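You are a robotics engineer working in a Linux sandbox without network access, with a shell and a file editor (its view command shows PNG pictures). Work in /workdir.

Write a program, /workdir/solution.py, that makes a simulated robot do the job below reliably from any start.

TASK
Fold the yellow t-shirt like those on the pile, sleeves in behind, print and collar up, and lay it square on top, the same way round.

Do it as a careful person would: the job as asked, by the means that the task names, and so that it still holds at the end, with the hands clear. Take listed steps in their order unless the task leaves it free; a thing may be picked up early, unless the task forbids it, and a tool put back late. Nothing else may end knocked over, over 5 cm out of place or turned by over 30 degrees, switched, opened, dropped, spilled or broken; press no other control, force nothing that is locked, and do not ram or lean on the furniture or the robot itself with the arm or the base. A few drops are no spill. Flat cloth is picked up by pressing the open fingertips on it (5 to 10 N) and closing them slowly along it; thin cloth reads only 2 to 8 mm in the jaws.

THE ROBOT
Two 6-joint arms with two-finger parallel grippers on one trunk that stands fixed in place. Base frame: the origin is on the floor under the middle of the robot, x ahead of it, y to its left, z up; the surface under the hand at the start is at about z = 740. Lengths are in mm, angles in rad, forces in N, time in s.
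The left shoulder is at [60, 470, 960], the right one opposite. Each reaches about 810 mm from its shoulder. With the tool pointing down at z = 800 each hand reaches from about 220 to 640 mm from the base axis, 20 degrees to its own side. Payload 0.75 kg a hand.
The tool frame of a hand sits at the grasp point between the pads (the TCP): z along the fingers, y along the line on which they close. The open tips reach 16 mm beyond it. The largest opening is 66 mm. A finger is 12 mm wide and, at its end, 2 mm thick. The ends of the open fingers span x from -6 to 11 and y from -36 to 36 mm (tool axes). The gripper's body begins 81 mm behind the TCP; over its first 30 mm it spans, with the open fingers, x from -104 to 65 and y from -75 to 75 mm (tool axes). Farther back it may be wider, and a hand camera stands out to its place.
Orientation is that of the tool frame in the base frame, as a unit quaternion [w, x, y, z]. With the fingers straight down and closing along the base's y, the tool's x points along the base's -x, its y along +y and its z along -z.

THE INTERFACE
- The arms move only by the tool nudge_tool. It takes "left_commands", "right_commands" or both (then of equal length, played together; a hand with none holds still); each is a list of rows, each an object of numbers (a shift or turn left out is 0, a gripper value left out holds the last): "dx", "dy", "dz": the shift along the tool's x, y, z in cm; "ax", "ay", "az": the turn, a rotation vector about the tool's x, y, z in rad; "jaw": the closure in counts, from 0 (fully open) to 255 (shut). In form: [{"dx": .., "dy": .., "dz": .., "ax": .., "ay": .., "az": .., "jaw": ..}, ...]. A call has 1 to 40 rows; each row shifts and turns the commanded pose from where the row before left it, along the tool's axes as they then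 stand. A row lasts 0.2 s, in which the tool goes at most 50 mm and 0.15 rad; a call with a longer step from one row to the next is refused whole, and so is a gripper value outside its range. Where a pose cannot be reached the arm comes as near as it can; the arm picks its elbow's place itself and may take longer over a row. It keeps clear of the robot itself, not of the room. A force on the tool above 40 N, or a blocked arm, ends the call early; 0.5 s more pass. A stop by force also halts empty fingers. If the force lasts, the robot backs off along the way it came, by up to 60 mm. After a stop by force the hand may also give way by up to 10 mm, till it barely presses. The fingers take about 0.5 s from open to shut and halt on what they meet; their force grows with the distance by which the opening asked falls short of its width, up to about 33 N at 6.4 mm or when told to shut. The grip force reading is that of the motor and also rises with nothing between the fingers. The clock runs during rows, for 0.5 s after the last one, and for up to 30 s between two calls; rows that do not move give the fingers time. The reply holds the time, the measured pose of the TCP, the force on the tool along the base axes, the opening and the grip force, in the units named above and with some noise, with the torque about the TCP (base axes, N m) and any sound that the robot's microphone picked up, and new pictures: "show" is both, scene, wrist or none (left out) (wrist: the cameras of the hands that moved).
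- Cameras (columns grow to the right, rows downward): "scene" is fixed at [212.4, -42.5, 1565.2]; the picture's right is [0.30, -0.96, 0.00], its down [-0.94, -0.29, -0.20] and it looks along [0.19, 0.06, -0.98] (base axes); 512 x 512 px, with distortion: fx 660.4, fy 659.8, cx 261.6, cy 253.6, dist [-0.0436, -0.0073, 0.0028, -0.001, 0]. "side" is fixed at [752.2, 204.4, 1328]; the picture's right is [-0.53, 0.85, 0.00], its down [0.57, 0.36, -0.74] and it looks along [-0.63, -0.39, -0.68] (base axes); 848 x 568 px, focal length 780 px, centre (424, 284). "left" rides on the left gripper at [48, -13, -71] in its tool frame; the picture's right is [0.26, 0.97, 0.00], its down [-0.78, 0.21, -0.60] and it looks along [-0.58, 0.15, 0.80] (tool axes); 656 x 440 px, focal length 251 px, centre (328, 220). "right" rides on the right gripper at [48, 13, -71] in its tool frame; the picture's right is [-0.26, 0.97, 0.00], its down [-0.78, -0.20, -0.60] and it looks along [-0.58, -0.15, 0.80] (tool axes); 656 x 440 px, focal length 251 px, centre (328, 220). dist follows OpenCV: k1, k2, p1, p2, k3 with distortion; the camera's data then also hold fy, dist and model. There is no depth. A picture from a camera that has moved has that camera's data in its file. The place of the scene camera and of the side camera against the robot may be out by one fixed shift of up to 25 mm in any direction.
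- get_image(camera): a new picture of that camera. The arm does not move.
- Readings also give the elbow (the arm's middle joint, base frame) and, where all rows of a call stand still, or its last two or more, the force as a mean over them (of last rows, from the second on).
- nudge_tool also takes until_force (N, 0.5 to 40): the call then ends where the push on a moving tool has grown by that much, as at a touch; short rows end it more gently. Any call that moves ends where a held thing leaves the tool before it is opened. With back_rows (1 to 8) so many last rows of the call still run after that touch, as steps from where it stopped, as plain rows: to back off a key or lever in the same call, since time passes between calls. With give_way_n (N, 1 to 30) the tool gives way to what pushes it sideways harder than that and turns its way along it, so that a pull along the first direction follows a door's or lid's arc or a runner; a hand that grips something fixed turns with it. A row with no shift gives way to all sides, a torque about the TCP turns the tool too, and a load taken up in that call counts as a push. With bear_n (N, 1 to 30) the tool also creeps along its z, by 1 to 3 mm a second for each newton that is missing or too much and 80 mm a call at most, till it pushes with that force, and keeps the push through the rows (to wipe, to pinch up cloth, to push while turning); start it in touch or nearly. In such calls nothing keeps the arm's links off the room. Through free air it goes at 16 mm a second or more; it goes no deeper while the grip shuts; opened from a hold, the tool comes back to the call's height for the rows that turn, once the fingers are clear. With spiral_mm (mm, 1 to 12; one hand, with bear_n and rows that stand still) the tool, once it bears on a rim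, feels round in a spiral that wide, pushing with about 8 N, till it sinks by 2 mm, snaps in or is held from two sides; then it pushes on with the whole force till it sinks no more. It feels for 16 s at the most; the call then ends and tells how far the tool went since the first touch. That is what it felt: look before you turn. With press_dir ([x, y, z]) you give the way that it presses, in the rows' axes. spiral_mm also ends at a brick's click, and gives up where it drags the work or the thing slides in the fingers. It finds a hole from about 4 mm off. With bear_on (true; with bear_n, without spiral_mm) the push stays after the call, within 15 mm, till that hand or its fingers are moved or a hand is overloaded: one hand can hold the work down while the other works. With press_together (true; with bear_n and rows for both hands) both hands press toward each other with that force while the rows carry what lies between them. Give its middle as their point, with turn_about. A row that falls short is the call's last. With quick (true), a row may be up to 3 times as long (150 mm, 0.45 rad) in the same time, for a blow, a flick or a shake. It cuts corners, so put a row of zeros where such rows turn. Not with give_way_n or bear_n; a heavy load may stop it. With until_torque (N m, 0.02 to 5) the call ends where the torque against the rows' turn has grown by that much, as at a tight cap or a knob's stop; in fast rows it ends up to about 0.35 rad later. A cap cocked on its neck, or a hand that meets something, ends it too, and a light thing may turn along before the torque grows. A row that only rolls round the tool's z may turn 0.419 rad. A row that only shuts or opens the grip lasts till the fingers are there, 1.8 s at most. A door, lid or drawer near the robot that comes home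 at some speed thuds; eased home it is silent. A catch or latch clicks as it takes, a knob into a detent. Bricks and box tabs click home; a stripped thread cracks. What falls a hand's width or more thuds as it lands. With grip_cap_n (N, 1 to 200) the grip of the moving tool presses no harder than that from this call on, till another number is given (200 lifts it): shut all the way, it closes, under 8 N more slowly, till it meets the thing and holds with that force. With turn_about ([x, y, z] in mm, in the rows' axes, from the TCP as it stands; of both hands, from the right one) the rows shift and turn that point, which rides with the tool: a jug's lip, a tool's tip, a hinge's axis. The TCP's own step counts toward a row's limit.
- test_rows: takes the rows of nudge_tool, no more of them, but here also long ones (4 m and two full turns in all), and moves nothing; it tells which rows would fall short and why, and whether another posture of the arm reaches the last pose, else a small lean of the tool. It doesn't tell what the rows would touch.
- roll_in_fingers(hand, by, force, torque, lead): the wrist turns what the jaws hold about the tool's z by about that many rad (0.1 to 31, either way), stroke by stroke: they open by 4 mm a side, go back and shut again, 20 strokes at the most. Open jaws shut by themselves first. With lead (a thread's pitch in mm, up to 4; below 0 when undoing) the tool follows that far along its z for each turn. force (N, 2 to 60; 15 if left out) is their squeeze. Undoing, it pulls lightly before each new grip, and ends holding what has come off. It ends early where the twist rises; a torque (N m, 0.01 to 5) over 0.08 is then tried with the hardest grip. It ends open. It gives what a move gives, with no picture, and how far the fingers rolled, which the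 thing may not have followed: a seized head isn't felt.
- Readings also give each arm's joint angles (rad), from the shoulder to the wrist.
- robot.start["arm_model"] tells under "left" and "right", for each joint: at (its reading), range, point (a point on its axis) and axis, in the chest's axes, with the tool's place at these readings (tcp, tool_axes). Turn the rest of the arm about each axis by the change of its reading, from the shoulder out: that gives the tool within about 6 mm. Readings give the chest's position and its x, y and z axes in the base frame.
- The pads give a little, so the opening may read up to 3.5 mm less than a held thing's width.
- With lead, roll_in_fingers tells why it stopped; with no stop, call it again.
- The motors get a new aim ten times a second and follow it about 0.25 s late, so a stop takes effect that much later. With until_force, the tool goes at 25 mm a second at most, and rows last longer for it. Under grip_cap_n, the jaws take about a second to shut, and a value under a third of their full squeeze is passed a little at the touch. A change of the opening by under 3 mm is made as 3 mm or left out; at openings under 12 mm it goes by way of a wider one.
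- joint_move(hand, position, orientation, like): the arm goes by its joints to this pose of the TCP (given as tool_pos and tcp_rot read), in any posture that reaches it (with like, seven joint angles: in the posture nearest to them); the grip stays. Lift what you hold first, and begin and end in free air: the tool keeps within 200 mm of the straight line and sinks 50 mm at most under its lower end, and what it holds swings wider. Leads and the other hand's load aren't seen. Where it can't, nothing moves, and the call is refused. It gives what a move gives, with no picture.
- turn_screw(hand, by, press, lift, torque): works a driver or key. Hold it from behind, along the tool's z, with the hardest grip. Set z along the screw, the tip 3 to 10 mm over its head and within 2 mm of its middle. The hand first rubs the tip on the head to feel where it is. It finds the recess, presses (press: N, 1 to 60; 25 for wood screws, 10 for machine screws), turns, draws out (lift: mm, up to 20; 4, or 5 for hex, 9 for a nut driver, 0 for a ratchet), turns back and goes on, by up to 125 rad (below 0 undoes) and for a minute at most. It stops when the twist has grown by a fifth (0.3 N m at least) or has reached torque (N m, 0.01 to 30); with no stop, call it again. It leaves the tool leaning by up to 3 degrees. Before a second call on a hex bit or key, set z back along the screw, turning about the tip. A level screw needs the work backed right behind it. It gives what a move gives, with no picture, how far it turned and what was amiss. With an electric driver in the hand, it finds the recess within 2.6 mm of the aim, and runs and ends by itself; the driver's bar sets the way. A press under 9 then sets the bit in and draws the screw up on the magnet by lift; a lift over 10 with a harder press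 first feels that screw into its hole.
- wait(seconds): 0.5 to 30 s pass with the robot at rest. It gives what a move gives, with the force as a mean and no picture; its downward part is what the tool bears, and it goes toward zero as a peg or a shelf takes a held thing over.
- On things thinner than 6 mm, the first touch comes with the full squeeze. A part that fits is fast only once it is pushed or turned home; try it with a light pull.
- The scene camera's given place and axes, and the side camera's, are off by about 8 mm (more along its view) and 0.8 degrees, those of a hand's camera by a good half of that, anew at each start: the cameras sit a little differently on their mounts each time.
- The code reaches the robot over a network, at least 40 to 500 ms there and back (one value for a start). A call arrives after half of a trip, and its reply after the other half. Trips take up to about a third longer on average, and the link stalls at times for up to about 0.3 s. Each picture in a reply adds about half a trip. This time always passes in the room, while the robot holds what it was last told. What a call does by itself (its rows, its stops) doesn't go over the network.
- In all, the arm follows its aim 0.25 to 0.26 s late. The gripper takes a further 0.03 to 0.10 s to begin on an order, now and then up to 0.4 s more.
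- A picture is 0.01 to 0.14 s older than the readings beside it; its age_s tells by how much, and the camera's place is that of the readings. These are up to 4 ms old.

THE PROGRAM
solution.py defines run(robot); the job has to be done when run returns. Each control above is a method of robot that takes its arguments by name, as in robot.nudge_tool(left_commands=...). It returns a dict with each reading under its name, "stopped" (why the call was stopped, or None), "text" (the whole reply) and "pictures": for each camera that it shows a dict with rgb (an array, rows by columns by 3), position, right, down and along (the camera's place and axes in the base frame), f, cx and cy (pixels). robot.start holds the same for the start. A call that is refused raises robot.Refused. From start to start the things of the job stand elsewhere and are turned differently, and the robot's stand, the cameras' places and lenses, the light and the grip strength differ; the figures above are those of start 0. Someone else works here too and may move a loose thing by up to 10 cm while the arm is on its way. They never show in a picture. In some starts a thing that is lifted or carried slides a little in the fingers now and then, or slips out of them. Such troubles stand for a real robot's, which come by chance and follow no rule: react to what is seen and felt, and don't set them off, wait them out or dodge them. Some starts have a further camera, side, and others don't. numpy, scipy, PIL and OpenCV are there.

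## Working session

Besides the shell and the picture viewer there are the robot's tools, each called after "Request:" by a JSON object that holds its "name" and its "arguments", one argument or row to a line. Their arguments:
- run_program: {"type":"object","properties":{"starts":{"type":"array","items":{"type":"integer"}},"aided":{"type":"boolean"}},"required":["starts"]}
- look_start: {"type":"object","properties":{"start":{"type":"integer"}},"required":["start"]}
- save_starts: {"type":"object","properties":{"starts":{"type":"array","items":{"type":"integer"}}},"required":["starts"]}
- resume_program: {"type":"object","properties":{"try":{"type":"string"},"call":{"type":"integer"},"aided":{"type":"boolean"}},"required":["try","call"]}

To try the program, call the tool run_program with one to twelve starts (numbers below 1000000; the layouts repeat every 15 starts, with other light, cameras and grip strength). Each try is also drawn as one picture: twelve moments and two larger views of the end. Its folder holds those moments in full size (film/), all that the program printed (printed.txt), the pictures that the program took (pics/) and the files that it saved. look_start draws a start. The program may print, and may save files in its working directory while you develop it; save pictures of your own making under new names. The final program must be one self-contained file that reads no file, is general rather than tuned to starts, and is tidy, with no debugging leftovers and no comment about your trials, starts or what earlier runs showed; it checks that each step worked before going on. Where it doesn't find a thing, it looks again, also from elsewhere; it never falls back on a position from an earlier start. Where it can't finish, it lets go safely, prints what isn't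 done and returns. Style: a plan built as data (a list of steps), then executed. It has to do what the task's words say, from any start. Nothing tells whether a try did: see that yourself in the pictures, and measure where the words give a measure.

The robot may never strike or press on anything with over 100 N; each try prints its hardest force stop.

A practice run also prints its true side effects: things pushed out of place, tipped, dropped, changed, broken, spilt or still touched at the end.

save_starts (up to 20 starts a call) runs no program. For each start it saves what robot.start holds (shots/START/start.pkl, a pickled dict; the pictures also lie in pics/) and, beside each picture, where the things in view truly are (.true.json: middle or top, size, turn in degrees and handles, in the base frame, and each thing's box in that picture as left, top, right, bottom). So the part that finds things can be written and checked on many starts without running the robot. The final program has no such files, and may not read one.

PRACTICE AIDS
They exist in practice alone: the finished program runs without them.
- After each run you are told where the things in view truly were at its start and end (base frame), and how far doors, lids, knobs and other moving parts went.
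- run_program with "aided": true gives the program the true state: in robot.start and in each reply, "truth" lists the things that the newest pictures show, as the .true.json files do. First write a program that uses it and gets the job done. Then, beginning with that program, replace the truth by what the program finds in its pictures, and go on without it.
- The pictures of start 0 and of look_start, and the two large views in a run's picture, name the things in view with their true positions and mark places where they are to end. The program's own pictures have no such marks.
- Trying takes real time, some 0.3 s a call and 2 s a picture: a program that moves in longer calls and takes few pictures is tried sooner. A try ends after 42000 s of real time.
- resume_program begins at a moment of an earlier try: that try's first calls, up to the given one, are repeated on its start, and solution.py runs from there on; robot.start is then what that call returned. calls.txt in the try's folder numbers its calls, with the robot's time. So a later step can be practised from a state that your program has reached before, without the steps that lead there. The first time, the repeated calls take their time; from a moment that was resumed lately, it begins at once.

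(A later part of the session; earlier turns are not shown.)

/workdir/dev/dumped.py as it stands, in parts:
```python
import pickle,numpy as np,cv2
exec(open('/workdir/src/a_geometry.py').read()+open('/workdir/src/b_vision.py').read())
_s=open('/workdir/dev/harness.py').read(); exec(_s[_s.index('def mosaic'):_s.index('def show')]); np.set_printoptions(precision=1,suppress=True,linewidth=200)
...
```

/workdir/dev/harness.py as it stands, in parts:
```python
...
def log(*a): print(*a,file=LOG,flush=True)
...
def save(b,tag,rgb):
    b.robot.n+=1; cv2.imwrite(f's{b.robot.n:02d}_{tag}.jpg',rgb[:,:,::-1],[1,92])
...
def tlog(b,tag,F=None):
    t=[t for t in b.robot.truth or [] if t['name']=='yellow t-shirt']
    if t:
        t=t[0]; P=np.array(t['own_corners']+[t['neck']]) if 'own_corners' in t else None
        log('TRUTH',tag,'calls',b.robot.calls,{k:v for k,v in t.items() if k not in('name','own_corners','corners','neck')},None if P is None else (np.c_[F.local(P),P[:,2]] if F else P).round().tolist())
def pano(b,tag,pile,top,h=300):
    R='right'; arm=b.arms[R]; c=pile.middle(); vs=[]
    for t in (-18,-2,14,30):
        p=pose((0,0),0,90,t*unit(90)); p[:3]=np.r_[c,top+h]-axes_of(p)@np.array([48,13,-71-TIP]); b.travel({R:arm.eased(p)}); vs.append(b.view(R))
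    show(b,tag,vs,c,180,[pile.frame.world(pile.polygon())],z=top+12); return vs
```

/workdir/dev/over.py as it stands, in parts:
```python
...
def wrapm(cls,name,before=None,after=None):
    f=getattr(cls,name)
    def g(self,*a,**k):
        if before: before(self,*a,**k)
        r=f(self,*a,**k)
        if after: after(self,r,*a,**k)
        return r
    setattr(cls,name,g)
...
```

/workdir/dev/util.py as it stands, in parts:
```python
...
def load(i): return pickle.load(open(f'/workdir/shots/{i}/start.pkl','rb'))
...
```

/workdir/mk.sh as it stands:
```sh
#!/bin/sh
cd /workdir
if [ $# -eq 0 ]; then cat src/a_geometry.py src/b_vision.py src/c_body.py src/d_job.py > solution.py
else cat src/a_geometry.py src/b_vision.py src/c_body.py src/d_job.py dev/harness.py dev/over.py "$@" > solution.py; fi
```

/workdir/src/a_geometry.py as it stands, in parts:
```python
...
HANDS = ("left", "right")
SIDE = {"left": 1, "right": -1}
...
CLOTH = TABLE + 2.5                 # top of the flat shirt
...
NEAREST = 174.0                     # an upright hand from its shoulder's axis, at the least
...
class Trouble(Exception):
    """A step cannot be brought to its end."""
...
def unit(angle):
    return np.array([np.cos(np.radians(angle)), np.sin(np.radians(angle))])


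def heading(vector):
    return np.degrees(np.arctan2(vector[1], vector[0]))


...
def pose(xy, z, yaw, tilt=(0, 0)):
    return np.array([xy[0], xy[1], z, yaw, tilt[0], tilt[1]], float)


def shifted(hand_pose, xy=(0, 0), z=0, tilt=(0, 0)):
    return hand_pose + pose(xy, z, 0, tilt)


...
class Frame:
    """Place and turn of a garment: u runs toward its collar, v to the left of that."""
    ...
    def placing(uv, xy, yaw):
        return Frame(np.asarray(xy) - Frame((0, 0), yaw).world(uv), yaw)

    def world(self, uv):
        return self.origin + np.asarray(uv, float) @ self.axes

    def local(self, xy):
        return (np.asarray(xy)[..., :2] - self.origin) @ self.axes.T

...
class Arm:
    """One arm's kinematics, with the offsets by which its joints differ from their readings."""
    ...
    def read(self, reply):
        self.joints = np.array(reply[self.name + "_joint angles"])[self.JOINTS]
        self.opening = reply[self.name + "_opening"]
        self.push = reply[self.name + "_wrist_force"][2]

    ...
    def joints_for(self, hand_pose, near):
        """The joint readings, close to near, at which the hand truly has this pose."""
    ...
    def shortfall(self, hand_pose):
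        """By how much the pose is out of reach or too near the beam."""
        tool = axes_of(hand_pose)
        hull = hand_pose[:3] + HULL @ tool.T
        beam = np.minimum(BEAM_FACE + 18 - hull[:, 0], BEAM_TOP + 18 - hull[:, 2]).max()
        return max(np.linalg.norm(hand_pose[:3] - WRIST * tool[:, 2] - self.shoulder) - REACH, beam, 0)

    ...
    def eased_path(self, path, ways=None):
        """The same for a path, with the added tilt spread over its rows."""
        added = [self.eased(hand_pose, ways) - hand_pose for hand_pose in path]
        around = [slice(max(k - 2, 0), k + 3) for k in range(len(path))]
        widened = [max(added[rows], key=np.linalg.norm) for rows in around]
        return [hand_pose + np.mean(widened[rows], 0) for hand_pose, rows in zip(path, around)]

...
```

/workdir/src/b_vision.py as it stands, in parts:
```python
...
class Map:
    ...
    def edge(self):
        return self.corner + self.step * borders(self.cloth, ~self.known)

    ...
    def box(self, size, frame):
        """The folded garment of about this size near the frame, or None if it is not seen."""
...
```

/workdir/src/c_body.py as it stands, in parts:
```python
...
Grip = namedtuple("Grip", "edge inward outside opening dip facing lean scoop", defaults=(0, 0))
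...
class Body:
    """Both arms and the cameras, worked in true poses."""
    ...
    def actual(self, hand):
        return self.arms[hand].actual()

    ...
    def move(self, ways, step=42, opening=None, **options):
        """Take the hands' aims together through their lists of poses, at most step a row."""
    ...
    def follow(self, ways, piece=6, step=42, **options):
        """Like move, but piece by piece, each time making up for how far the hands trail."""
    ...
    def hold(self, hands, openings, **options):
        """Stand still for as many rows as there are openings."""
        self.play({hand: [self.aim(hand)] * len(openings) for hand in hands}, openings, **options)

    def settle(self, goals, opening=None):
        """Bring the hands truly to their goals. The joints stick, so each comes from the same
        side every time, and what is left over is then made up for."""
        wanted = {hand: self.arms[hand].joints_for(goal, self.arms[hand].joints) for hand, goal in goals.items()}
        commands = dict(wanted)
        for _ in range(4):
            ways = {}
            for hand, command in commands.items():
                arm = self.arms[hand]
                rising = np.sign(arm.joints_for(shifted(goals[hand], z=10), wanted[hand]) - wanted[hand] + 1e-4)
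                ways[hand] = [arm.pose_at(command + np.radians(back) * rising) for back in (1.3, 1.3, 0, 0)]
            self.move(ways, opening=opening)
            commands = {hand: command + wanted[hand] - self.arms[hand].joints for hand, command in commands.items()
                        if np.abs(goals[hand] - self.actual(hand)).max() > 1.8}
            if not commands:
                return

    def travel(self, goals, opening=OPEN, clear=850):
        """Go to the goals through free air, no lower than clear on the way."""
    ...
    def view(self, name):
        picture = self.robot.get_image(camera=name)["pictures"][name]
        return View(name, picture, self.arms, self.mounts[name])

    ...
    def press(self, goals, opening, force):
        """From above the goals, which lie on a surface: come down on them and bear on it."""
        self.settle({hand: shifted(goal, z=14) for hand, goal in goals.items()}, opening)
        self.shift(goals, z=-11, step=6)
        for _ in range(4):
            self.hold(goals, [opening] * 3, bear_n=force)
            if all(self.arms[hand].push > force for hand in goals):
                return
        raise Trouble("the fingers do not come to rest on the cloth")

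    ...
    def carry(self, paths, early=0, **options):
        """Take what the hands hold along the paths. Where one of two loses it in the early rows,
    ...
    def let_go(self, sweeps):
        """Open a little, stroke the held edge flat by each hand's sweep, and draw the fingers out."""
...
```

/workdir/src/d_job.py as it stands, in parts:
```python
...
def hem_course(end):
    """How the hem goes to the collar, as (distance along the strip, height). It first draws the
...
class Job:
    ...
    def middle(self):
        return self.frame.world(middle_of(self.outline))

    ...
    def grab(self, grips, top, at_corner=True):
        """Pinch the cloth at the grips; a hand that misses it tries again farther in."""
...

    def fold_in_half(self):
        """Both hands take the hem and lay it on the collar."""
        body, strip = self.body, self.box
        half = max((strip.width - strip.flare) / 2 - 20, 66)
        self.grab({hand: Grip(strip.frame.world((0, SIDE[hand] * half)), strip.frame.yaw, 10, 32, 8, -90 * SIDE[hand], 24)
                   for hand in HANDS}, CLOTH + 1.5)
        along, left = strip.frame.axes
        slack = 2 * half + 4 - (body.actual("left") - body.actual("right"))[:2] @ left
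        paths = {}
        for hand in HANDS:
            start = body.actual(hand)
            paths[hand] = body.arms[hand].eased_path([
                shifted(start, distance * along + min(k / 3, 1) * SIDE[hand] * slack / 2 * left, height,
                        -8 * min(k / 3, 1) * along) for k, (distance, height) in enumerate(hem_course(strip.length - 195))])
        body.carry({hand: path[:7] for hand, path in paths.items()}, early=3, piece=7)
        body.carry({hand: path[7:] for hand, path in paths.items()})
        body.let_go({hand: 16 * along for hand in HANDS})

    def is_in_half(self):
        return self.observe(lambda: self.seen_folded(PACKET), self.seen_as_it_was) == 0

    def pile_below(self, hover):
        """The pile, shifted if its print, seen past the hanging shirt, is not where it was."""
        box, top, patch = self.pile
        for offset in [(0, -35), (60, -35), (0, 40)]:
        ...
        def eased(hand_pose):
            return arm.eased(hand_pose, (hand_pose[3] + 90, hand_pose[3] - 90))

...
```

```bash
cd /workdir && for d in runs/014_start*; do echo -n "${d##*start}: "; grep -E "^TRUTH" $d/log.txt | tail -n 4 | grep -E "TRUTH (half|end) " | sed -E "s/TRUTH (\w+) .*top_z': ([0-9]+).*\} /\1 \2 /; s/\.0//g" | tr '\n' ' '; echo; done; cat dev/v14.py 2>/dev/null | head -5 | cut -c1-600; python3 dev/sheet.py 014 end 6 265; cp tmp/m.png tmp/m1.png
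```

```text
0: half 787 [[208, 0, 744], [193, 25, 745], [123, -38, 745], [114, 43, 752], [211, -5, 742]] end 852 [[208, 30, 809], [199, -51, 808], [122, 40, 832], [121, -37, 822], [206, 3, 823]] 
1: half 783 [[186, -12, 745], [183, 7, 743], [94, -40, 750], [111, 38, 753], [203, -5, 742]] end 857 [[176, 27, 808], [172, -15, 812], [92, 46, 820], [101, -37, 815], [190, -3, 804]] 
10: half 783 [[209, -3, 747], [189, 25, 746], [124, -33, 745], [130, 46, 753], [215, -2, 742]] end 845 [[202, 30, 812], [200, -23, 813], [131, 41, 833], [135, -43, 811], [216, -3, 837]] 
11: half 779 [[202, -7, 745], [183, 37, 746], [99, -39, 752], [109, 41, 750], [196, -3, 742]] end 849 [[187, 21, 809], [173, -31, 819], [92, 42, 824], [95, -39, 820], [182, -3, 819]] 
14: half 789 [[192, 10, 747], [189, 36, 747], [107, -44, 753], [120, 42, 762], [212, -1, 742]] end 841 [[209, 8, 810], [190, -31, 812], [119, 40, 818], [121, -44, 815], [219, -11, 829]] 
2: half 783 [[199, 11, 745], [185, 63, 753], [113, -31, 745], [114, 41, 750], [203, -0, 742]] end 849 [[222, 11, 821], [207, -40, 811], [137, 38, 823], [134, -36, 818], [218, -22, 840]] 
3: half 785 [[172, -104, 755], [195, 45, 743], [130, -11, 753], [120, -80, 757], [213, 40, 742]] end 850 [[201, 26, 813], [211, -90, 773], [272, -1, 768], [187, 60, 815], [209, -10, 809]] 
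4: half 782 [[202, -12, 744], [192, 29, 746], [112, -45, 751], [118, 46, 753], [210, -5, 742]] end 846 [[191, 14, 813], [184, -39, 819], [106, 44, 819], [105, -47, 812], [198, -1, 834]] 
5: half 784 [[195, -22, 747], [178, 45, 749], [101, -37, 753], [126, 41, 760], [215, -0, 742]] end 848 [[225, 37, 804], [204, -14, 819], [131, 44, 821], [142, -27, 825], [235, 2, 837]] 
6: half 783 [[202, -26, 745], [175, 56, 748], [119, -41, 745], [114, 44, 753], [202, 1, 742]] end 851 [[222, 40, 816], [203, -27, 818], [135, 47, 819], [125, -26, 811], [213, 6, 851]] 
8: half 779 [[198, -11, 752], [195, 11, 744], [114, -35, 749], [124, 41, 751], [208, -2, 742]] end 842 [[223, 50, 813], [207, -52, 811], [117, 20, 832], [124, -46, 814], [208, -3, 804]] 
9: half 781 [[201, -6, 744], [187, 29, 745], [98, -48, 755], [119, 30, 752], [206, -5, 742]] end 858 [[195, 6, 819], [207, -53, 810], [107, 37, 823], [119, -34, 816], [203, -24, 843]] 
```

View /workdir/tmp/m1.png

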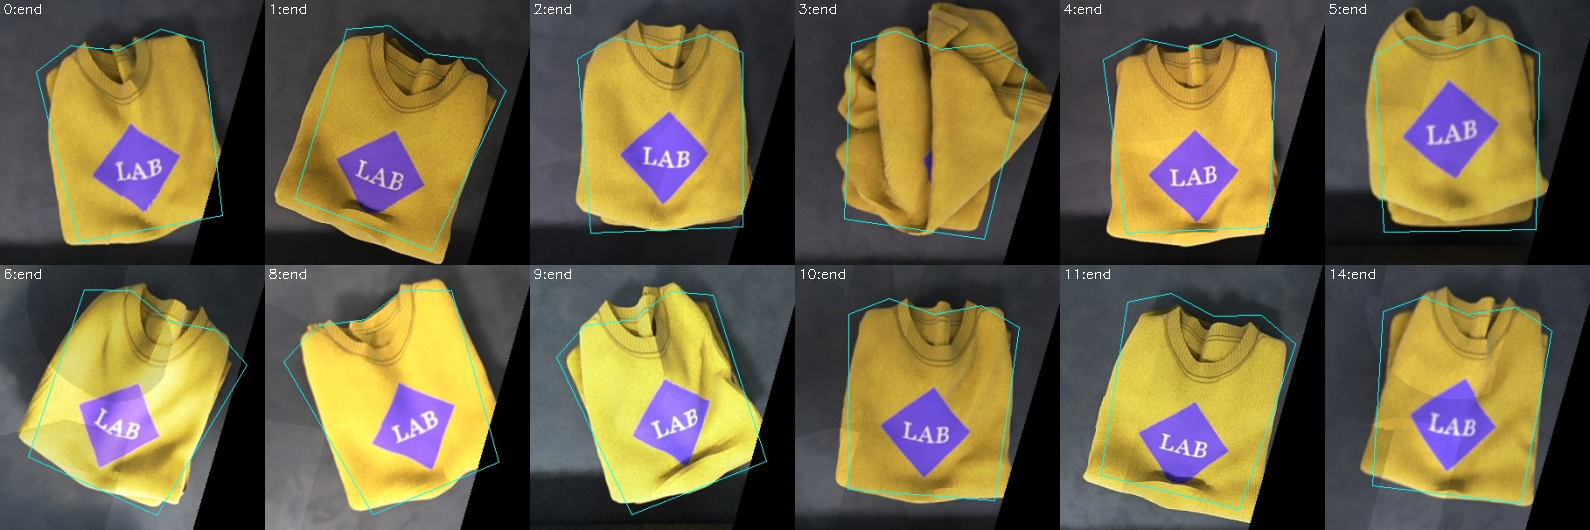

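```bash
cd /workdir && cat > tmp/k.py <<'E'
import pickle,sys
exec(open('src/a_geometry.py').read())
np.set_printoptions(precision=2,suppress=True)
s=pickle.load(open('shots/0/start.pkl','rb')); a=Arm('right',s); print(a.shoulder)
for r,t in [(250,0),(200,0),(174,0),(160,0),(150,0),(150,8),(130,14),(120,20)]:
    j=a.joints
    for rr in np.linspace(300,r,8):
        p=pose(a.shoulder[:2]+(rr,0),812,90,(-t,0)); j=a.joints_for(p,j)
    print(r,t,j,a.shortfall(p))
E
python3 tmp/k.py; grep -h -B3 -A3 "!!" runs/01[234]_start[25]/log.txt | cut -c1-250 | head -30; awk '/STEP end/{c++} c==1' runs/016_start5/log.txt | cut -c1-200 | grep "^#" | sed -n '16,26p'
```

```text
[  59.9 -470.   960.1]
250 0 [ 0.    0.    2.45 -0.    0.69 -1.57] 0
200 0 [ 0.   -0.14  2.63 -0.    0.66 -1.57] 0
174 0 [ 0.   -0.22  2.71 -0.    0.65 -1.57] 0
160 0 [ 0.   -0.27  2.76 -0.    0.66 -1.57] 0
150 0 [ 0.   -0.31  2.79 -0.    0.66 -1.57] 0
150 8 [ 0.   -0.19  2.69 -0.    0.78 -1.57] 0
130 14 [ 0.   -0.17  2.69 -0.    0.86 -1.57] 0
120 20 [ 0.   -0.1   2.66 -0.    0.93 -1.57] 0
#262 t=410 w=9414 follow>follow>move r [ 458.  -472.1  992.8   91.4   -0.     0.7] e[ 3.8  4.1 -5. ] Fz1.9 o6.6
#263 t=412 w=9445 follow>follow>move r [ 435.3 -471.   937.4   91.2   -0.8    0.7] e[ 3.5  5.  -8.9] Fz-0.8 o6.6
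#264 t=413 w=9486 follow>follow>move r [ 376.2 -470.8  899.1   91.4   -0.6    0.6] e[ 4.1  7.9 -6.6] Fz0.1 o6.6
#265 t=415 w=9523 follow>follow>move r [ 315.9 -473.8  855.    91.8   -0.3    0.7] e[ 4.5  9.8 -4. ] Fz-0.9 o6.6
#266 t=416 w=9564 follow>follow>move r [ 269.2 -475.9  818.4   91.4    0.6    0.8] e[ 8.2 11.  -1.6] Fz1.2 o7.0
#267 t=418 w=9611 follow>follow>move r [ 264.6 -477.7  813.8   91.4    1.4    0.9] e[ 8.4 10.5  0.2] Fz7.1 o7.0
#268 t=419 w=9640 follow>follow>move r [ 264.9 -477.7  812.2   91.4    1.3    0.9] e[8.8 9.9 0.4] Fz9.3 o7.0
#271 t=421 w=9710 lay_on_pile>g>let_go r [ 235.5 -478.1  811.8   91.3    0.5    0.9] e[ 6.  10.3 -3.1] Fz-1.6 o24.2
#272 t=423 w=9741 g>let_go>move r [ 229.2 -478.6  857.5   91.5   -0.4    0.8] e[-0.3  9.9 -7.3] Fz-3.9 o23.8
#298 t=475 w=9805 free>hold l [ 331.7  328.2 1016.6  -45.3   -0.1   -1.2] e[ 1.7 -1.8 -3.4] Fz0.4 o65.5
#299 t=476 w=9806 free>move l [ 331.7  328.2 1016.6  -45.3   -0.1   -1.2] e[ 1.7 -1.8 -3.4] Fz-0.1 o65.5
```

```bash
cd /workdir && cat > dev/near.py <<'E'

def run(robot):
    b=Body(robot); arm=b.arms['right']
    for ang,yaw in [(0,90),(0,70),(25,90),(-20,110)]:
        for tilt in (0,8,16,24):
            b.travel({'right':pose(arm.shoulder[:2]+260*unit(ang),900,yaw)})
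            path=[pose(arm.shoulder[:2]+r*unit(ang),812,yaw,tilt*unit(yaw+90)) for r in range(250,95,-5)]
            rows,_=b.rows('right',path,[None]*len(path))
            t=robot.test_rows(right_commands=rows)['text']
            print(ang,yaw,tilt,t[:170].replace('\n',' '))
E
cat src/a_geometry.py src/b_vision.py src/c_body.py dev/near.py > solution.py
```

```text
(no output)
```

Request:
{"name": "run_program", "arguments": {
  "starts": [5],
  "aided": true
}}

```text
start 5: the program ran to its end; ended at 34 s after 32 calls; force stops 0; side effects: none; picture: runs/017_start5/film.png
truly, at the start (base frame, mm): yellow t-shirt middle [414.0, -38.0, 742.0], its own corners (two of the hem, then the upper outer ends) [[180.0, -201.0, 742.0], [185.0, 132.0, 742.0], [533.0, 212.0, 743.0], [525.0, -292.0, 743.0]], the middle of its top edge [617.0, -42.0, 742.0], 100% lying open; folded yellow t-shirt middle [323.0, -476.0, 792.0], turned -89.0 degrees; folded yellow t-shirt middle [336.0, -476.0, 771.0], turned -88.0 degrees; folded yellow t-shirt middle [328.0, -472.0, 750.0], turned -90.0 degrees
truly, at the end (base frame, mm): yellow t-shirt middle [414.0, -38.0, 742.0], its own corners (two of the hem, then the upper outer ends) [[180.0, -201.0, 742.0], [185.0, 132.0, 742.0], [533.0, 212.0, 743.0], [525.0, -292.0, 743.0]], the middle of its top edge [617.0, -42.0, 742.0], 100% lying open; folded yellow t-shirt middle [323.0, -476.0, 792.0], turned -89.0 degrees; folded yellow t-shirt middle [336.0, -476.0, 771.0], turned -88.0 degrees; folded yellow t-shirt middle [328.0, -472.0, 750.0], turned -90.0 degrees
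nd would fall short: row 22, 23, 24, 25, 26, 27, 28, 29, 30, 31 (row 22: the arm would meet the robot's body; short by 5.0 mm and 0.0 rad; no clear posture reache
0 90 24 right hand would fall short: row 23, 24, 25, 26, 27, 28, 29, 30, 31 (row 23: the arm would meet the robot's body; short by 7.0 mm and 0.0 rad; no clear posture reaches th
0 70 0 right hand would fall short: row 19, 20, 21, 22, 23, 24, 25, 26, 27, 28, 29, 30, 31 (row 19: the arm would meet the robot's body; short by 8.0 mm and 0.0 rad; no clear po
0 70 8 right hand would fall short: row 20, 21, 22, 23, 24, 25, 26, 27, 28, 29, 30, 31 (row 20: the arm would meet the robot's body; short by 4.0 mm and 0.0 rad; no clear postur
0 70 16 right hand would fall short: row 22, 23, 24, 25, 26, 27, 28, 29, 30, 31 (row 22: the arm would meet the robot's body; short by 5.0 mm and 0.0 rad; no clear posture reache
0 70 24 right hand would fall short: row 23, 24, 25, 26, 27, 28, 29, 30, 31 (row 23: the arm would meet the robot's body; short by 8.0 mm and 0.0 rad; no clear posture reaches th
25 90 0 right hand would fall short: row 17, 18, 19, 20, 21, 22, 23, 24, 25, 26, 27, 28, 29, 30, 31 (row 17: the arm would meet the robot's body; short by 5.0 mm and 0.0 rad; no 
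25 90 8 right hand would fall short: row 18, 19, 20, 21, 22, 23, 24, 25, 26, 27, 28, 29, 30, 31 (row 18: the arm would meet the robot's body; short by 3.0 mm and 0.0 rad; no clea
25 90 16 right hand would fall short: row 19, 20, 21, 22, 23, 24, 25, 26, 27, 28, 29, 30, 31 (row 19: the arm would meet the robot's body; short by 5.0 mm and 0.0 rad; no clear po
25 90 24 right hand would fall short: row 20, 21, 22, 23, 24, 25, 26, 27, 28, 29, 30, 31 (row 20: the arm would meet the robot's body; short by 6.0 mm and 0.0 rad; no clear postur
-20 110 0 right hand would fall short: row 17, 18, 19, 20, 21, 22, 23, 24, 25, 26, 27, 28, 29, 30, 31 (row 17: the arm would meet the robot's body; short by 4.0 mm and 0.0 rad; no 
-20 110 8 right hand would fall short: row 19, 20, 21, 22, 23, 24, 25, 26, 27, 28, 29, 30, 31 (row 19: the arm would meet the robot's body; short by 5.0 mm and 0.0 rad; no clear po
-20 110 16 right hand would fall short: row 20, 21, 22, 23, 24, 25, 26, 27, 28, 29, 30, 31 (row 20: the arm would meet the robot's body; short by 4.0 mm and 0.0 rad; no clear postur
-20 110 24 right hand would fall short: row 21, 22, 23, 24, 25, 26, 27, 28, 29, 30, 31 (row 21: the arm would meet the robot's body; short by 5.0 mm and 0.0 rad; no clear posture re
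```

```bash
cd /workdir && cat > dev/halfstat.py <<'E'
import re,sys,glob,numpy as np
exec(open('/workdir/src/a_geometry.py').read())
np.set_printoptions(precision=0,suppress=True,linewidth=200)
nums=lambda s:list(map(float,re.findall(r'-?\d+\.?\d*',s)))
for d in sorted(glob.glob(f'/workdir/runs/{sys.argv[1]}_start*'),key=lambda d:int(d.split('start')[-1])):
    L=open(d+'/log.txt').read().split('\n')
    def get(tag):
        c=[l for l in L if l.startswith('CHECK '+tag+' True')]
        if not c: return None
        n=nums(c[-1].replace('float64',''));F=Frame.placing((n[3]/2,0),n[:2],n[2]); t=[l for l in L if l.startswith('TRUTH '+tag)][-1]
        return F,n[3:],F.world(np.array(eval(t[t.index('} [[')+2:]))[:,:2])
    if not get('half'): continue
    (F,s,P),(G,g,Q)=get('back'),get('half')
    k=[i for i,l in enumerate(L) if 'fold_in_half>g>let_go' in l][-1]; e=[nums(x) for x in L[k-1].split('move')[1].split('|')]
    k=[i for i,l in enumerate(L) if 'fold_in_half>grab>pinch' in l][-1]; b=[nums(x) for x in L[k].split('pinch')[1].split('|')]
    print(d.split('start')[-1],'strip',round(F.yaw),np.array(s),'neck',F.local(P[4]),'->',F.local(Q[4]),'grips',F.local(np.array([x[:2] for x in b]))[:,1],'end',F.local(np.array([x[:2] for x in e])).ravel(),'packet',round(G.yaw-F.yaw),np.array(g),F.local(G.origin))
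E
python3 dev/halfstat.py 016
```

```text
3 strip 3 [450. 183.  -8.] neck [422. -23.] -> [293. -27.] grips [ 73. -62.] end [281.  81. 268. -71.] packet -5 [221. 193.   1.] [94.  0.]
4 strip 5 [448. 176.   4.] neck [424. -21.] -> [294. -20.] grips [ 60. -53.] end [277.  70. 268. -64.] packet -5 [219. 187.  10.] [93.  5.]
5 strip 2 [451. 179.  22.] neck [432. -13.] -> [302. -15.] grips [ 70. -58.] end [278.  71. 266. -60.] packet -6 [223. 194.   9.] [93.  6.]
6 strip 3 [451. 172.  -8.] neck [429. -12.] -> [296. -17.] grips [ 65. -58.] end [280.  74. 265. -67.] packet -4 [219. 184.  19.] [95. -0.]
7 strip 1 [451. 187.  29.] neck [429. -16.] -> [302. -10.] grips [ 69. -71.] end [280.  65. 266. -69.] packet -2 [226. 195.   9.] [92.  6.]
8 strip 2 [451. 179.  12.] neck [433. -14.] -> [301. -17.] grips [ 63. -56.] end [278.  69. 268. -64.] packet -5 [220. 191.  13.] [95.  6.]
9 strip 2 [451. 182.  19.] neck [426. -20.] -> [297. -28.] grips [ 62. -60.] end [277.  68. 270. -64.] packet -5 [222. 193.  13.] [98. -2.]
10 strip 4 [449. 182.   4.] neck [428. -11.] -> [299.  -5.] grips [ 60. -56.] end [279.  71. 266. -68.] packet -4 [219. 188.   5.] [92. 10.]
11 strip 3 [455. 181.  -2.] neck [423. -17.] -> [291. -24.] grips [ 72. -67.] end [279.  75. 271. -69.] packet -5 [222. 192.  19.] [95.  0.]
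12 strip 5 [450. 185.  24.] neck [428. -19.] -> [299. -27.] grips [ 65. -58.] end [280.  70. 266. -62.] packet -7 [228. 201.  17.] [89.  8.]
13 strip 4 [450. 170.   6.] neck [429.   3.] -> [298.  -5.] grips [ 65. -54.] end [271.  72. 268. -61.] packet -3 [221. 179.  16.] [94. -2.]
14 strip 5 [446. 183.  15.] neck [428. -10.] -> [302. -23.] grips [ 65. -55.] end [272.  72. 264. -62.] packet -6 [223. 192. -10.] [93. -2.]
```

```bash
cd /workdir && python3 dev/sheet.py 016 back 6 250
```

```text
(no output)
```

View /workdir/tmp/m.png

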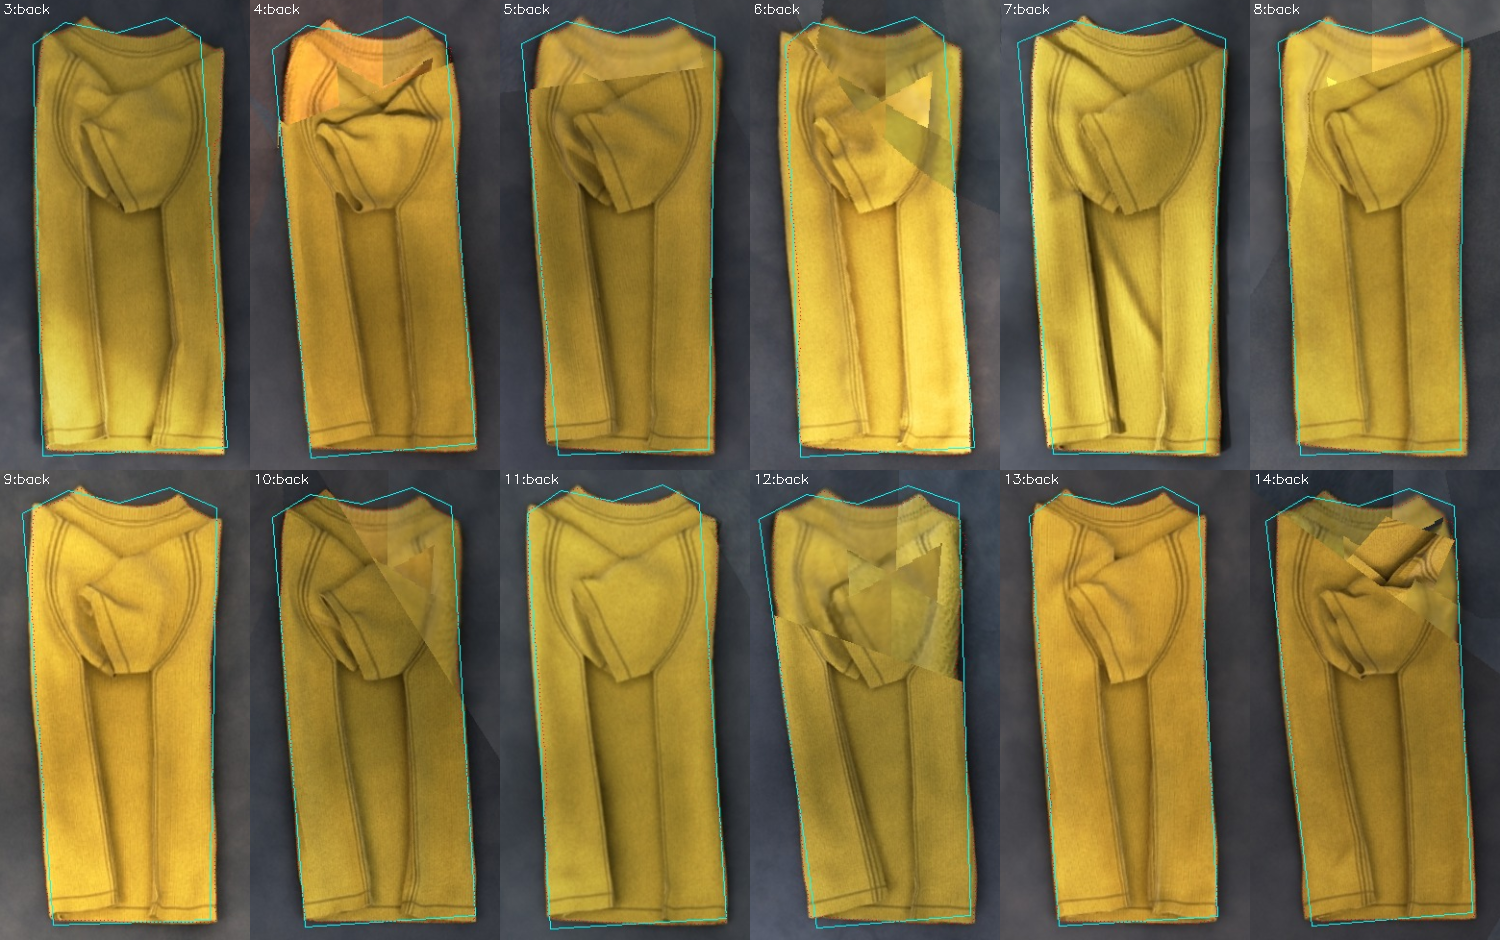

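```bash
cd /workdir && python3 - <<'E'
import re
p='src/c_body.py'; s=open(p).read()
old=s[s.index("        for _ in range(4):\n            self.hold(goals, [opening] * 3"):s.index("        raise Trouble(\"the fingers do not come to rest")]
new='''        bearing = set()
        for _ in range(5):
            self.hold(goals, [opening] * 3, bear_n=force)
            bearing |= {hand for hand in goals if self.arms[hand].push > force}
            if len(bearing) == len(goals):
                return
'''
s=s.replace(old,new); open(p,'w').write(s)
p='src/d_job.py'; s=open(p).read()
old=s[s.index("    def fold_in_half(self):"):s.index("    def is_in_half(self):")]
new='''    def fold_in_half(self):
        """Both hands take the hem and lay it on the collar."""
        body, strip = self.body, self.box
        u, v = strip.frame.local(self.map.edge()).T
        shoulders = v[(np.abs(u - strip.length + 50) < 25) & (np.abs(v) < strip.width / 2 + 40)]
        collar = strip.frame.world((strip.length - 50, np.percentile(shoulders, [10, 90]).mean()))
        half = max((strip.width - strip.flare) / 2 - 20, 66)
        grips = {hand: Grip(strip.frame.world((0, side * half)), strip.frame.yaw, 10, 32, 8, -90 * side, lean=24)
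                 for hand, side in SIDE.items()}
        self.grab(grips, CLOTH + 1.5)
        starts = {hand: body.actual(hand) for hand in HANDS}
        between = np.mean(list(starts.values()), 0)[:2]
        course, paths = Frame(between, heading(collar - between)), {}
        for hand, start in starts.items():
            taut = course.world((0, SIDE[hand] * (half + 2))) - start[:2]
            path = [shifted(start, distance * unit(course.yaw), height)
                    + min(k / 3, 1) * pose(taut, 0, 0, -8 * unit(course.yaw))
                    for k, (distance, height) in enumerate(hem_course(strip.length - 195))]
            paths[hand] = body.arms[hand].eased_path(path)
        body.carry({hand: path[:7] for hand, path in paths.items()}, early=3, piece=7)
        body.carry({hand: path[7:] for hand, path in paths.items()})
        body.let_go({hand: 16 * unit(course.yaw) for hand in HANDS})

'''
s=s.replace(old,new); open(p,'w').write(s)
E
cat > dev/v18.py <<'E'
VARIANTS={0:dict(beyond=0),1:dict(beyond=10),2:dict(beyond=20),3:dict(beyond=0),4:dict(beyond=10),6:dict(beyond=20),7:dict(beyond=0),9:dict(beyond=10),10:dict(beyond=20),11:dict(beyond=0),12:dict(beyond=10),14:dict(beyond=20)}
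def setup(v):
    global laying_course
    def laying_course(hanging,room):
        beyond=min(v.get('beyond',20),room); d=v.get('d',25); push=v.get('push',10)
        slope=np.linspace((hanging+d-6,hanging-18),(10-beyond,20),13)
        return [(hanging+d,hanging+25),(hanging+d,hanging+5),*slope,(5-beyond,17),(-beyond,15),((push-beyond)/2,14),(push-4,14),(push,13),(push,13)]
def pats(j,r):
    b=j.body; arm=b.arms['right']; box,top,_=j.pile
    pano(b,'end0',box,top); tlog(b,'end0',box.frame)
    b.travel({'right':arm.eased(pose(box.middle()+(30,235),top+60,-90,12*unit(-90)))},clear=900); save(b,'low0',b.view('right').rgb[::-1,::-1])
    for u,v,yaw,op,z in [(18,60,0,40,27),(18,-60,0,40,27),(130,0,90,66,30)]:
        xy=box.frame.world((u,v)); xy+=unit(box.frame.yaw)*max(0,NEAREST+6-np.linalg.norm(xy-arm.shoulder[:2]))
        P=lambda h:arm.eased(pose(xy,top+h,box.frame.yaw+yaw))
        b.travel({'right':P(90)},opening=op,clear=900); b.follow({'right':[P(h) for h in (70,55,45,z+8,z,z,z)]},piece=3,step=10); b.move({'right':[P(90)]},step=15)
        tlog(b,'pat',box.frame)
wrapm(Job,'lay_on_pile',None,pats)
E
./mk.sh dev/v18.py && NW=20 python3 dev/fake.py 4 2>&1 | tail -8
```

```text
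The shirt lies on the pile, print up, with no edge more than 1 mm off.
4 time 313 warnings 3
    ('left', 'short', 6, ((570.0), (250.0), (820.0), (-120.0), (-0.0), (0.0)))
    ('left', 'short', 7, ((270.0), (80.0), (760.0), (-90.0), (10.0), (-20.0)))
    ('right', 'short', 8, ((560.0), (-70.0), (770.0), (90.0), (0.0), (30.0)))
```

Request:
{"name": "run_program", "arguments": {
  "starts": [105,106,107,108,109,111,112,114,115,116,117,119],
  "aided": true
}}

```text
start 105: the program ran to its end; ended at 485 s after 299 calls; force stops 0; side effects: none; picture: runs/018_start105/film.png
truly, at the start (base frame, mm): yellow t-shirt middle [450.0, 47.0, 742.0], its own corners (two of the hem, then the upper outer ends) [[217.0, -118.0, 742.0], [220.0, 215.0, 742.0], [567.0, 298.0, 743.0], [563.0, -206.0, 743.0]], the middle of its top edge [653.0, 45.0, 742.0], 100% lying open; folded yellow t-shirt middle [393.0, -440.0, 792.0], turned -79.0 degrees; folded yellow t-shirt middle [405.0, -435.0, 771.0], turned -78.0 degrees; folded yellow t-shirt middle [399.0, -431.0, 750.0], turned -81.0 degrees
truly, at the end (base frame, mm): yellow t-shirt middle [372.0, -444.0, 819.0], its own corners (two of the hem, then the upper outer ends) [[445.0, -403.0, 819.0], [463.0, -444.0, 823.0], [385.0, -403.0, 814.0], [386.0, -485.0, 812.0]], the middle of its top edge [476.0, -423.0, 825.0], 24% lying open; folded yellow t-shirt middle [393.0, -440.0, 792.0], turned -79.0 degrees; folded yellow t-shirt middle [405.0, -435.0, 771.0], turned -78.0 degrees; folded yellow t-shirt middle [399.0, -431.0, 750.0], turned -81.0 degrees
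The shirt lies on the pile, print up, with no edge more than 21 mm off.

start 106: the program ran to its end; ended at 459 s after 300 calls; force stops 0; side effects: none; picture: runs/018_start106/film.png
truly, at the start (base frame, mm): yellow t-shirt middle [427.0, -38.0, 742.0], its own corners (two of the hem, then the upper outer ends) [[200.0, -210.0, 742.0], [192.0, 123.0, 742.0], [536.0, 217.0, 743.0], [548.0, -288.0, 743.0]], the middle of its top edge [630.0, -33.0, 742.0], 100% lying open; folded yellow t-shirt middle [373.0, -454.0, 792.0], turned -113.0 degrees; folded yellow t-shirt middle [380.0, -459.0, 771.0], turned -112.0 degrees; folded yellow t-shirt middle [376.0, -449.0, 750.0], turned -114.0 degrees
truly, at the end (base frame, mm): yellow t-shirt middle [357.0, -450.0, 818.0], its own corners (two of the hem, then the upper outer ends) [[481.0, -456.0, 810.0], [396.0, -543.0, 821.0], [391.0, -437.0, 822.0], [351.0, -491.0, 822.0]], the middle of its top edge [449.0, -500.0, 812.0], 26% lying open; folded yellow t-shirt middle [373.0, -454.0, 792.0], turned -113.0 degrees; folded yellow t-shirt middle [380.0, -459.0, 771.0], turned -112.0 degrees; folded yellow t-shirt middle [376.0, -449.0, 750.0], turned -114.0 degrees
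The shirt lies on the pile, print up, with no edge more than 13 mm off.

start 107: the program ran to its end; ended at 457 s after 301 calls; force stops 0; side effects: none; picture: runs/018_start107/film.png
truly, at the start (base frame, mm): yellow t-shirt middle [441.0, -34.0, 742.0], its own corners (two of the hem, then the upper outer ends) [[199.0, -184.0, 742.0], [221.0, 148.0, 742.0], [573.0, 210.0, 743.0], [538.0, -293.0, 743.0]], the middle of its top edge [643.0, -47.0, 742.0], 100% lying open; folded yellow t-shirt middle [368.0, -488.0, 792.0], turned -88.0 degrees; folded yellow t-shirt middle [380.0, -488.0, 771.0], turned -87.0 degrees; folded yellow t-shirt middle [373.0, -484.0, 750.0], turned -89.0 degrees
truly, at the end (base frame, mm): yellow t-shirt middle [345.0, -481.0, 818.0], its own corners (two of the hem, then the upper outer ends) [[423.0, -463.0, 807.0], [437.0, -498.0, 812.0], [366.0, -438.0, 823.0], [374.0, -506.0, 811.0]], the middle of its top edge [443.0, -472.0, 806.0], 25% lying open; folded yellow t-shirt middle [368.0, -488.0, 792.0], turned -88.0 degrees; folded yellow t-shirt middle [380.0, -488.0, 771.0], turned -87.0 degrees; folded yellow t-shirt middle [373.0, -484.0, 750.0], turned -89.0 degrees
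The shirt lies on the pile, print up, with no edge more than 9 mm off.

start 108: the program ran to its end; ended at 417 s after 299 calls; force stops 0; side effects: none; picture: runs/018_start108/film.png
truly, at the start (base frame, mm): yellow t-shirt middle [462.0, 153.0, 742.0], its own corners (two of the hem, then the upper outer ends) [[279.0, -65.0, 742.0], [196.0, 257.0, 742.0], [511.0, 426.0, 743.0], [636.0, -63.0, 743.0]], the middle of its top edge [658.0, 204.0, 742.0], 100% lying open; folded yellow t-shirt middle [412.0, -341.0, 792.0], turned -100.0 degrees; folded yellow t-shirt middle [421.0, -351.0, 771.0], turned -99.0 degrees; folded yellow t-shirt middle [416.0, -345.0, 750.0], turned -101.0 degrees
truly, at the end (base frame, mm): yellow t-shirt middle [396.0, -333.0, 820.0], its own corners (two of the hem, then the upper outer ends) [[479.0, -299.0, 817.0], [475.0, -367.0, 818.0], [419.0, -305.0, 816.0], [409.0, -365.0, 814.0]], the middle of its top edge [503.0, -344.0, 804.0], 23% lying open; folded yellow t-shirt middle [412.0, -341.0, 792.0], turned -100.0 degrees; folded yellow t-shirt middle [421.0, -351.0, 771.0], turned -99.0 degrees; folded yellow t-shirt middle [416.0, -345.0, 750.0], turned -101.0 degrees
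!! ['fold_side', 'grab', 'pinch'] stopped in row 3 (left hand): the held thing left the tool; the commanded pose is now the 
Gave up: the shirt lies on the pile, but not square: an edge is 35 mm off. Not done: lay the shirt on the pile.

start 109: the program ran to its end; ended at 395 s after 293 calls; force stops 0; side effects: none; picture: runs/018_start109/film.png
truly, at the start (base frame, mm): yellow t-shirt middle [470.0, 106.0, 742.0], its own corners (two of the hem, then the upper outer ends) [[233.0, -53.0, 742.0], [244.0, 280.0, 742.0], [593.0, 354.0, 743.0], [576.0, -150.0, 743.0]], the middle of its top edge [673.0, 99.0, 742.0], 100% lying open; folded yellow t-shirt middle [351.0, -304.0, 792.0], turned -88.0 degrees; folded yellow t-shirt middle [364.0, -303.0, 771.0], turned -87.0 degrees; folded yellow t-shirt middle [357.0, -300.0, 750.0], turned -89.0 degrees
truly, at the end (base frame, mm): yellow t-shirt middle [332.0, -307.0, 817.0], its own corners (two of the hem, then the upper outer ends) [[431.0, -250.0, 811.0], [437.0, -366.0, 809.0], [362.0, -275.0, 834.0], [361.0, -345.0, 812.0]], the middle of its top edge [438.0, -298.0, 809.0], 26% lying open; folded yellow t-shirt middle [351.0, -304.0, 792.0], turned -88.0 degrees; folded yellow t-shirt middle [364.0, -303.0, 771.0], turned -87.0 degrees; folded yellow t-shirt middle [357.0, -300.0, 750.0], turned -89.0 degrees
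The shirt lies on the pile, print up, with no edge more than 8 mm off.

start 111: the program ran to its end; ended at 399 s after 301 calls; force stops 0; side effects: none; picture: runs/018_start111/film.png
truly, at the start (base frame, mm): yellow t-shirt middle [427.0, -68.0, 742.0], its own corners (two of the hem, then the upper outer ends) [[196.0, -235.0, 742.0], [195.0, 98.0, 742.0], [542.0, 185.0, 743.0], [542.0, -320.0, 743.0]], the middle of its top edge [630.0, -68.0, 742.0], 100% lying open; folded yellow t-shirt middle [437.0, -528.0, 792.0], turned -115.0 degrees; folded yellow t-shirt middle [444.0, -531.0, 771.0], turned -114.0 degrees; folded yellow t-shirt middle [440.0, -522.0, 750.0], turned -117.0 degrees
truly, at the end (base frame, mm): yellow t-shirt middle [420.0, -507.0, 816.0], its own corners (two of the hem, then the upper outer ends) [[526.0, -513.0, 814.0], [498.0, -567.0, 816.0], [450.0, -479.0, 822.0], [416.0, -545.0, 813.0]], the middle of its top edge [515.0, -562.0, 808.0], 27% lying open; folded yellow t-shirt middle [437.0, -528.0, 792.0], turned -115.0 degrees; folded yellow t-shirt middle [444.0, -531.0, 771.0], turned -114.0 degrees; folded yellow t-shirt middle [440.0, -522.0, 750.0], turned -117.0 degrees
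Gave up: the shirt lies on the pile, but not square: an edge is 34 mm off. Not done: lay the shirt on the pile.

start 112: the program ran to its end; ended at 396 s after 301 calls; force stops 0; side effects: none; picture: runs/018_start112/film.png
truly, at the start (base frame, mm): yellow t-shirt middle [436.0, 70.0, 742.0], its own corners (two of the hem, then the upper outer ends) [[205.0, -97.0, 742.0], [204.0, 236.0, 742.0], [550.0, 323.0, 743.0], [552.0, -182.0, 743.0]], the middle of its top edge [639.0, 70.0, 742.0], 100% lying open; folded yellow t-shirt middle [334.0, -373.0, 792.0], turned -111.0 degrees; folded yellow t-shirt middle [342.0, -379.0, 771.0], turned -110.0 degrees; folded yellow t-shirt middle [337.0, -370.0, 750.0], turned -113.0 degrees
truly, at the end (base frame, mm): yellow t-shirt middle [317.0, -371.0, 818.0], its own corners (two of the hem, then the upper outer ends) [[414.0, -369.0, 814.0], [401.0, -431.0, 817.0], [349.0, -340.0, 829.0], [315.0, -414.0, 816.0]], the middle of its top edge [422.0, -413.0, 830.0], 25% lying open; folded yellow t-shirt middle [334.0, -373.0, 792.0], turned -111.0 degrees; folded yellow t-shirt middle [342.0, -379.0, 771.0], turned -110.0 degrees; folded yellow t-shirt middle [337.0, -370.0, 750.0], turned -113.0 degrees
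!! ['follow', 'follow', 'move'] stopped in row 6 (right hand): the held thing left the tool; the commanded pose is now the
The shirt lies on the pile, print up, with no edge more than 9 mm off.

start 114: the program ran to its end; ended at 503 s after 296 calls; force stops 0; side effects: none; picture: runs/018_start114/film.png
truly, at the start (base frame, mm): yellow t-shirt middle [429.0, 23.0, 742.0], its own corners (two of the hem, then the upper outer ends) [[181.0, -117.0, 742.0], [217.0, 214.0, 742.0], [569.0, 261.0, 742.0], [515.0, -240.0, 743.0]], the middle of its top edge [631.0, 1.0, 742.0], 100% lying open; folded yellow t-shirt middle [339.0, -400.0, 792.0], turned -69.0 degrees; folded yellow t-shirt middle [350.0, -401.0, 771.0], turned -68.0 degrees; folded yellow t-shirt middle [342.0, -396.0, 750.0], turned -70.0 degrees
truly, at the end (base frame, mm): yellow t-shirt middle [326.0, -403.0, 818.0], its own corners (two of the hem, then the upper outer ends) [[400.0, -331.0, 820.0], [413.0, -387.0, 822.0], [338.0, -358.0, 822.0], [360.0, -432.0, 812.0]], the middle of its top edge [427.0, -352.0, 819.0], 26% lying open; folded yellow t-shirt middle [339.0, -400.0, 792.0], turned -69.0 degrees; folded yellow t-shirt middle [350.0, -401.0, 771.0], turned -68.0 degrees; folded yellow t-shirt middle [342.0, -396.0, 750.0], turned -70.0 degrees
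The shirt lies on the pile, print up, with no edge more than 7 mm off.

start 115: the program ran to its end; ended at 413 s after 297 calls; force stops 0; side effects: none; picture: runs/018_start115/film.png
truly, at the start (base frame, mm): yellow t-shirt middle [447.0, 139.0, 742.0], its own corners (two of the hem, then the upper outer ends) [[228.0, -43.0, 742.0], [204.0, 289.0, 742.0], [543.0, 399.0, 743.0], [580.0, -104.0, 743.0]], the middle of its top edge [649.0, 154.0, 742.0], 100% lying open; folded yellow t-shirt middle [399.0, -294.0, 792.0], turned -95.0 degrees; folded yellow t-shirt middle [409.0, -300.0, 771.0], turned -94.0 degrees; folded yellow t-shirt middle [403.0, -296.0, 750.0], turned -96.0 degrees
truly, at the end (base frame, mm): yellow t-shirt middle [376.0, -293.0, 817.0], its own corners (two of the hem, then the upper outer ends) [[488.0, -265.0, 812.0], [475.0, -332.0, 812.0], [397.0, -264.0, 830.0], [390.0, -334.0, 815.0]], the middle of its top edge [481.0, -295.0, 804.0], 26% lying open; folded yellow t-shirt middle [399.0, -294.0, 792.0], turned -95.0 degrees; folded yellow t-shirt middle [409.0, -300.0, 771.0], turned -94.0 degrees; folded yellow t-shirt middle [403.0, -296.0, 750.0], turned -96.0 degrees
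The shirt lies on the pile, print up, with no edge more than 11 mm off.

start 116: the program ran to its end; ended at 528 s after 296 calls; force stops 0; side effects: none; picture: runs/018_start116/film.png
truly, at the start (base frame, mm): yellow t-shirt middle [459.0, 93.0, 742.0], its own corners (two of the hem, then the upper outer ends) [[229.0, -75.0, 742.0], [226.0, 258.0, 742.0], [572.0, 346.0, 743.0], [576.0, -158.0, 743.0]], the middle of its top edge [662.0, 94.0, 742.0], 100% lying open; folded yellow t-shirt middle [421.0, -396.0, 792.0], turned -105.0 degrees; folded yellow t-shirt middle [430.0, -405.0, 771.0], turned -103.0 degrees; folded yellow t-shirt middle [425.0, -396.0, 750.0], turned -106.0 degrees
truly, at the end (base frame, mm): yellow t-shirt middle [414.0, -391.0, 817.0], its own corners (two of the hem, then the upper outer ends) [[527.0, -344.0, 821.0], [501.0, -431.0, 819.0], [446.0, -380.0, 816.0], [420.0, -433.0, 812.0]], the middle of its top edge [522.0, -410.0, 836.0], 27% lying open; folded yellow t-shirt middle [421.0, -396.0, 792.0], turned -105.0 degrees; folded yellow t-shirt middle [430.0, -405.0, 771.0], turned -103.0 degrees; folded yellow t-shirt middle [425.0, -396.0, 750.0], turned -106.0 degrees
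Gave up: the shirt lies on the pile, but not square: an edge is 40 mm off. Not done: lay the shirt on the pile.

start 117: the program ran to its end; ended at 405 s after 297 calls; force stops 0; side effects: none; picture: runs/018_start117/film.png
truly, at the start (base frame, mm): yellow t-shirt middle [437.0, 91.0, 742.0], its own corners (two of the hem, then the upper outer ends) [[192.0, -55.0, 742.0], [222.0, 277.0, 742.0], [574.0, 331.0, 743.0], [525.0, -169.0, 742.0]], the middle of its top edge [639.0, 72.0, 742.0], 100% lying open; folded yellow t-shirt middle [352.0, -350.0, 792.0], turned -84.0 degrees; folded yellow t-shirt middle [365.0, -345.0, 771.0], turned -83.0 degrees; folded yellow t-shirt middle [358.0, -342.0, 750.0], turned -86.0 degrees
truly, at the end (base frame, mm): yellow t-shirt middle [330.0, -355.0, 817.0], its own corners (two of the hem, then the upper outer ends) [[441.0, -293.0, 808.0], [431.0, -373.0, 817.0], [354.0, -325.0, 831.0], [345.0, -391.0, 817.0]], the middle of its top edge [429.0, -340.0, 804.0], 25% lying open; folded yellow t-shirt middle [352.0, -350.0, 792.0], turned -84.0 degrees; folded yellow t-shirt middle [365.0, -345.0, 771.0], turned -83.0 degrees; folded yellow t-shirt middle [358.0, -342.0, 750.0], turned -86.0 degrees
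The shirt lies on the pile, print up, with no edge more than 18 mm off.

start 119: the program ran to its end; ended at 380 s after 296 calls; force stops 0; side effects: none; picture: runs/018_start119/film.png
truly, at the start (base frame, mm): yellow t-shirt middle [462.0, 153.0, 742.0], its own corners (two of the hem, then the upper outer ends) [[276.0, -63.0, 742.0], [198.0, 261.0, 742.0], [515.0, 425.0, 743.0], [632.0, -65.0, 743.0]], the middle of its top edge [659.0, 201.0, 742.0], 100% lying open; folded yellow t-shirt middle [461.0, -300.0, 792.0], turned -97.0 degrees; folded yellow t-shirt middle [471.0, -308.0, 771.0], turned -96.0 degrees; folded yellow t-shirt middle [465.0, -303.0, 750.0], turned -99.0 degrees
truly, at the end (base frame, mm): yellow t-shirt middle [439.0, -301.0, 817.0], its own corners (two of the hem, then the upper outer ends) [[541.0, -257.0, 817.0], [507.0, -340.0, 811.0], [472.0, -276.0, 823.0], [455.0, -345.0, 826.0]], the middle of its top edge [549.0, -314.0, 804.0], 27% lying open; folded yellow t-shirt middle [461.0, -300.0, 792.0], turned -97.0 degrees; folded yellow t-shirt middle [471.0, -308.0, 771.0], turned -96.0 degrees; folded yellow t-shirt middle [465.0, -303.0, 750.0], turned -99.0 degrees
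The shirt lies on the pile, print up, with no edge more than 9 mm off.
```

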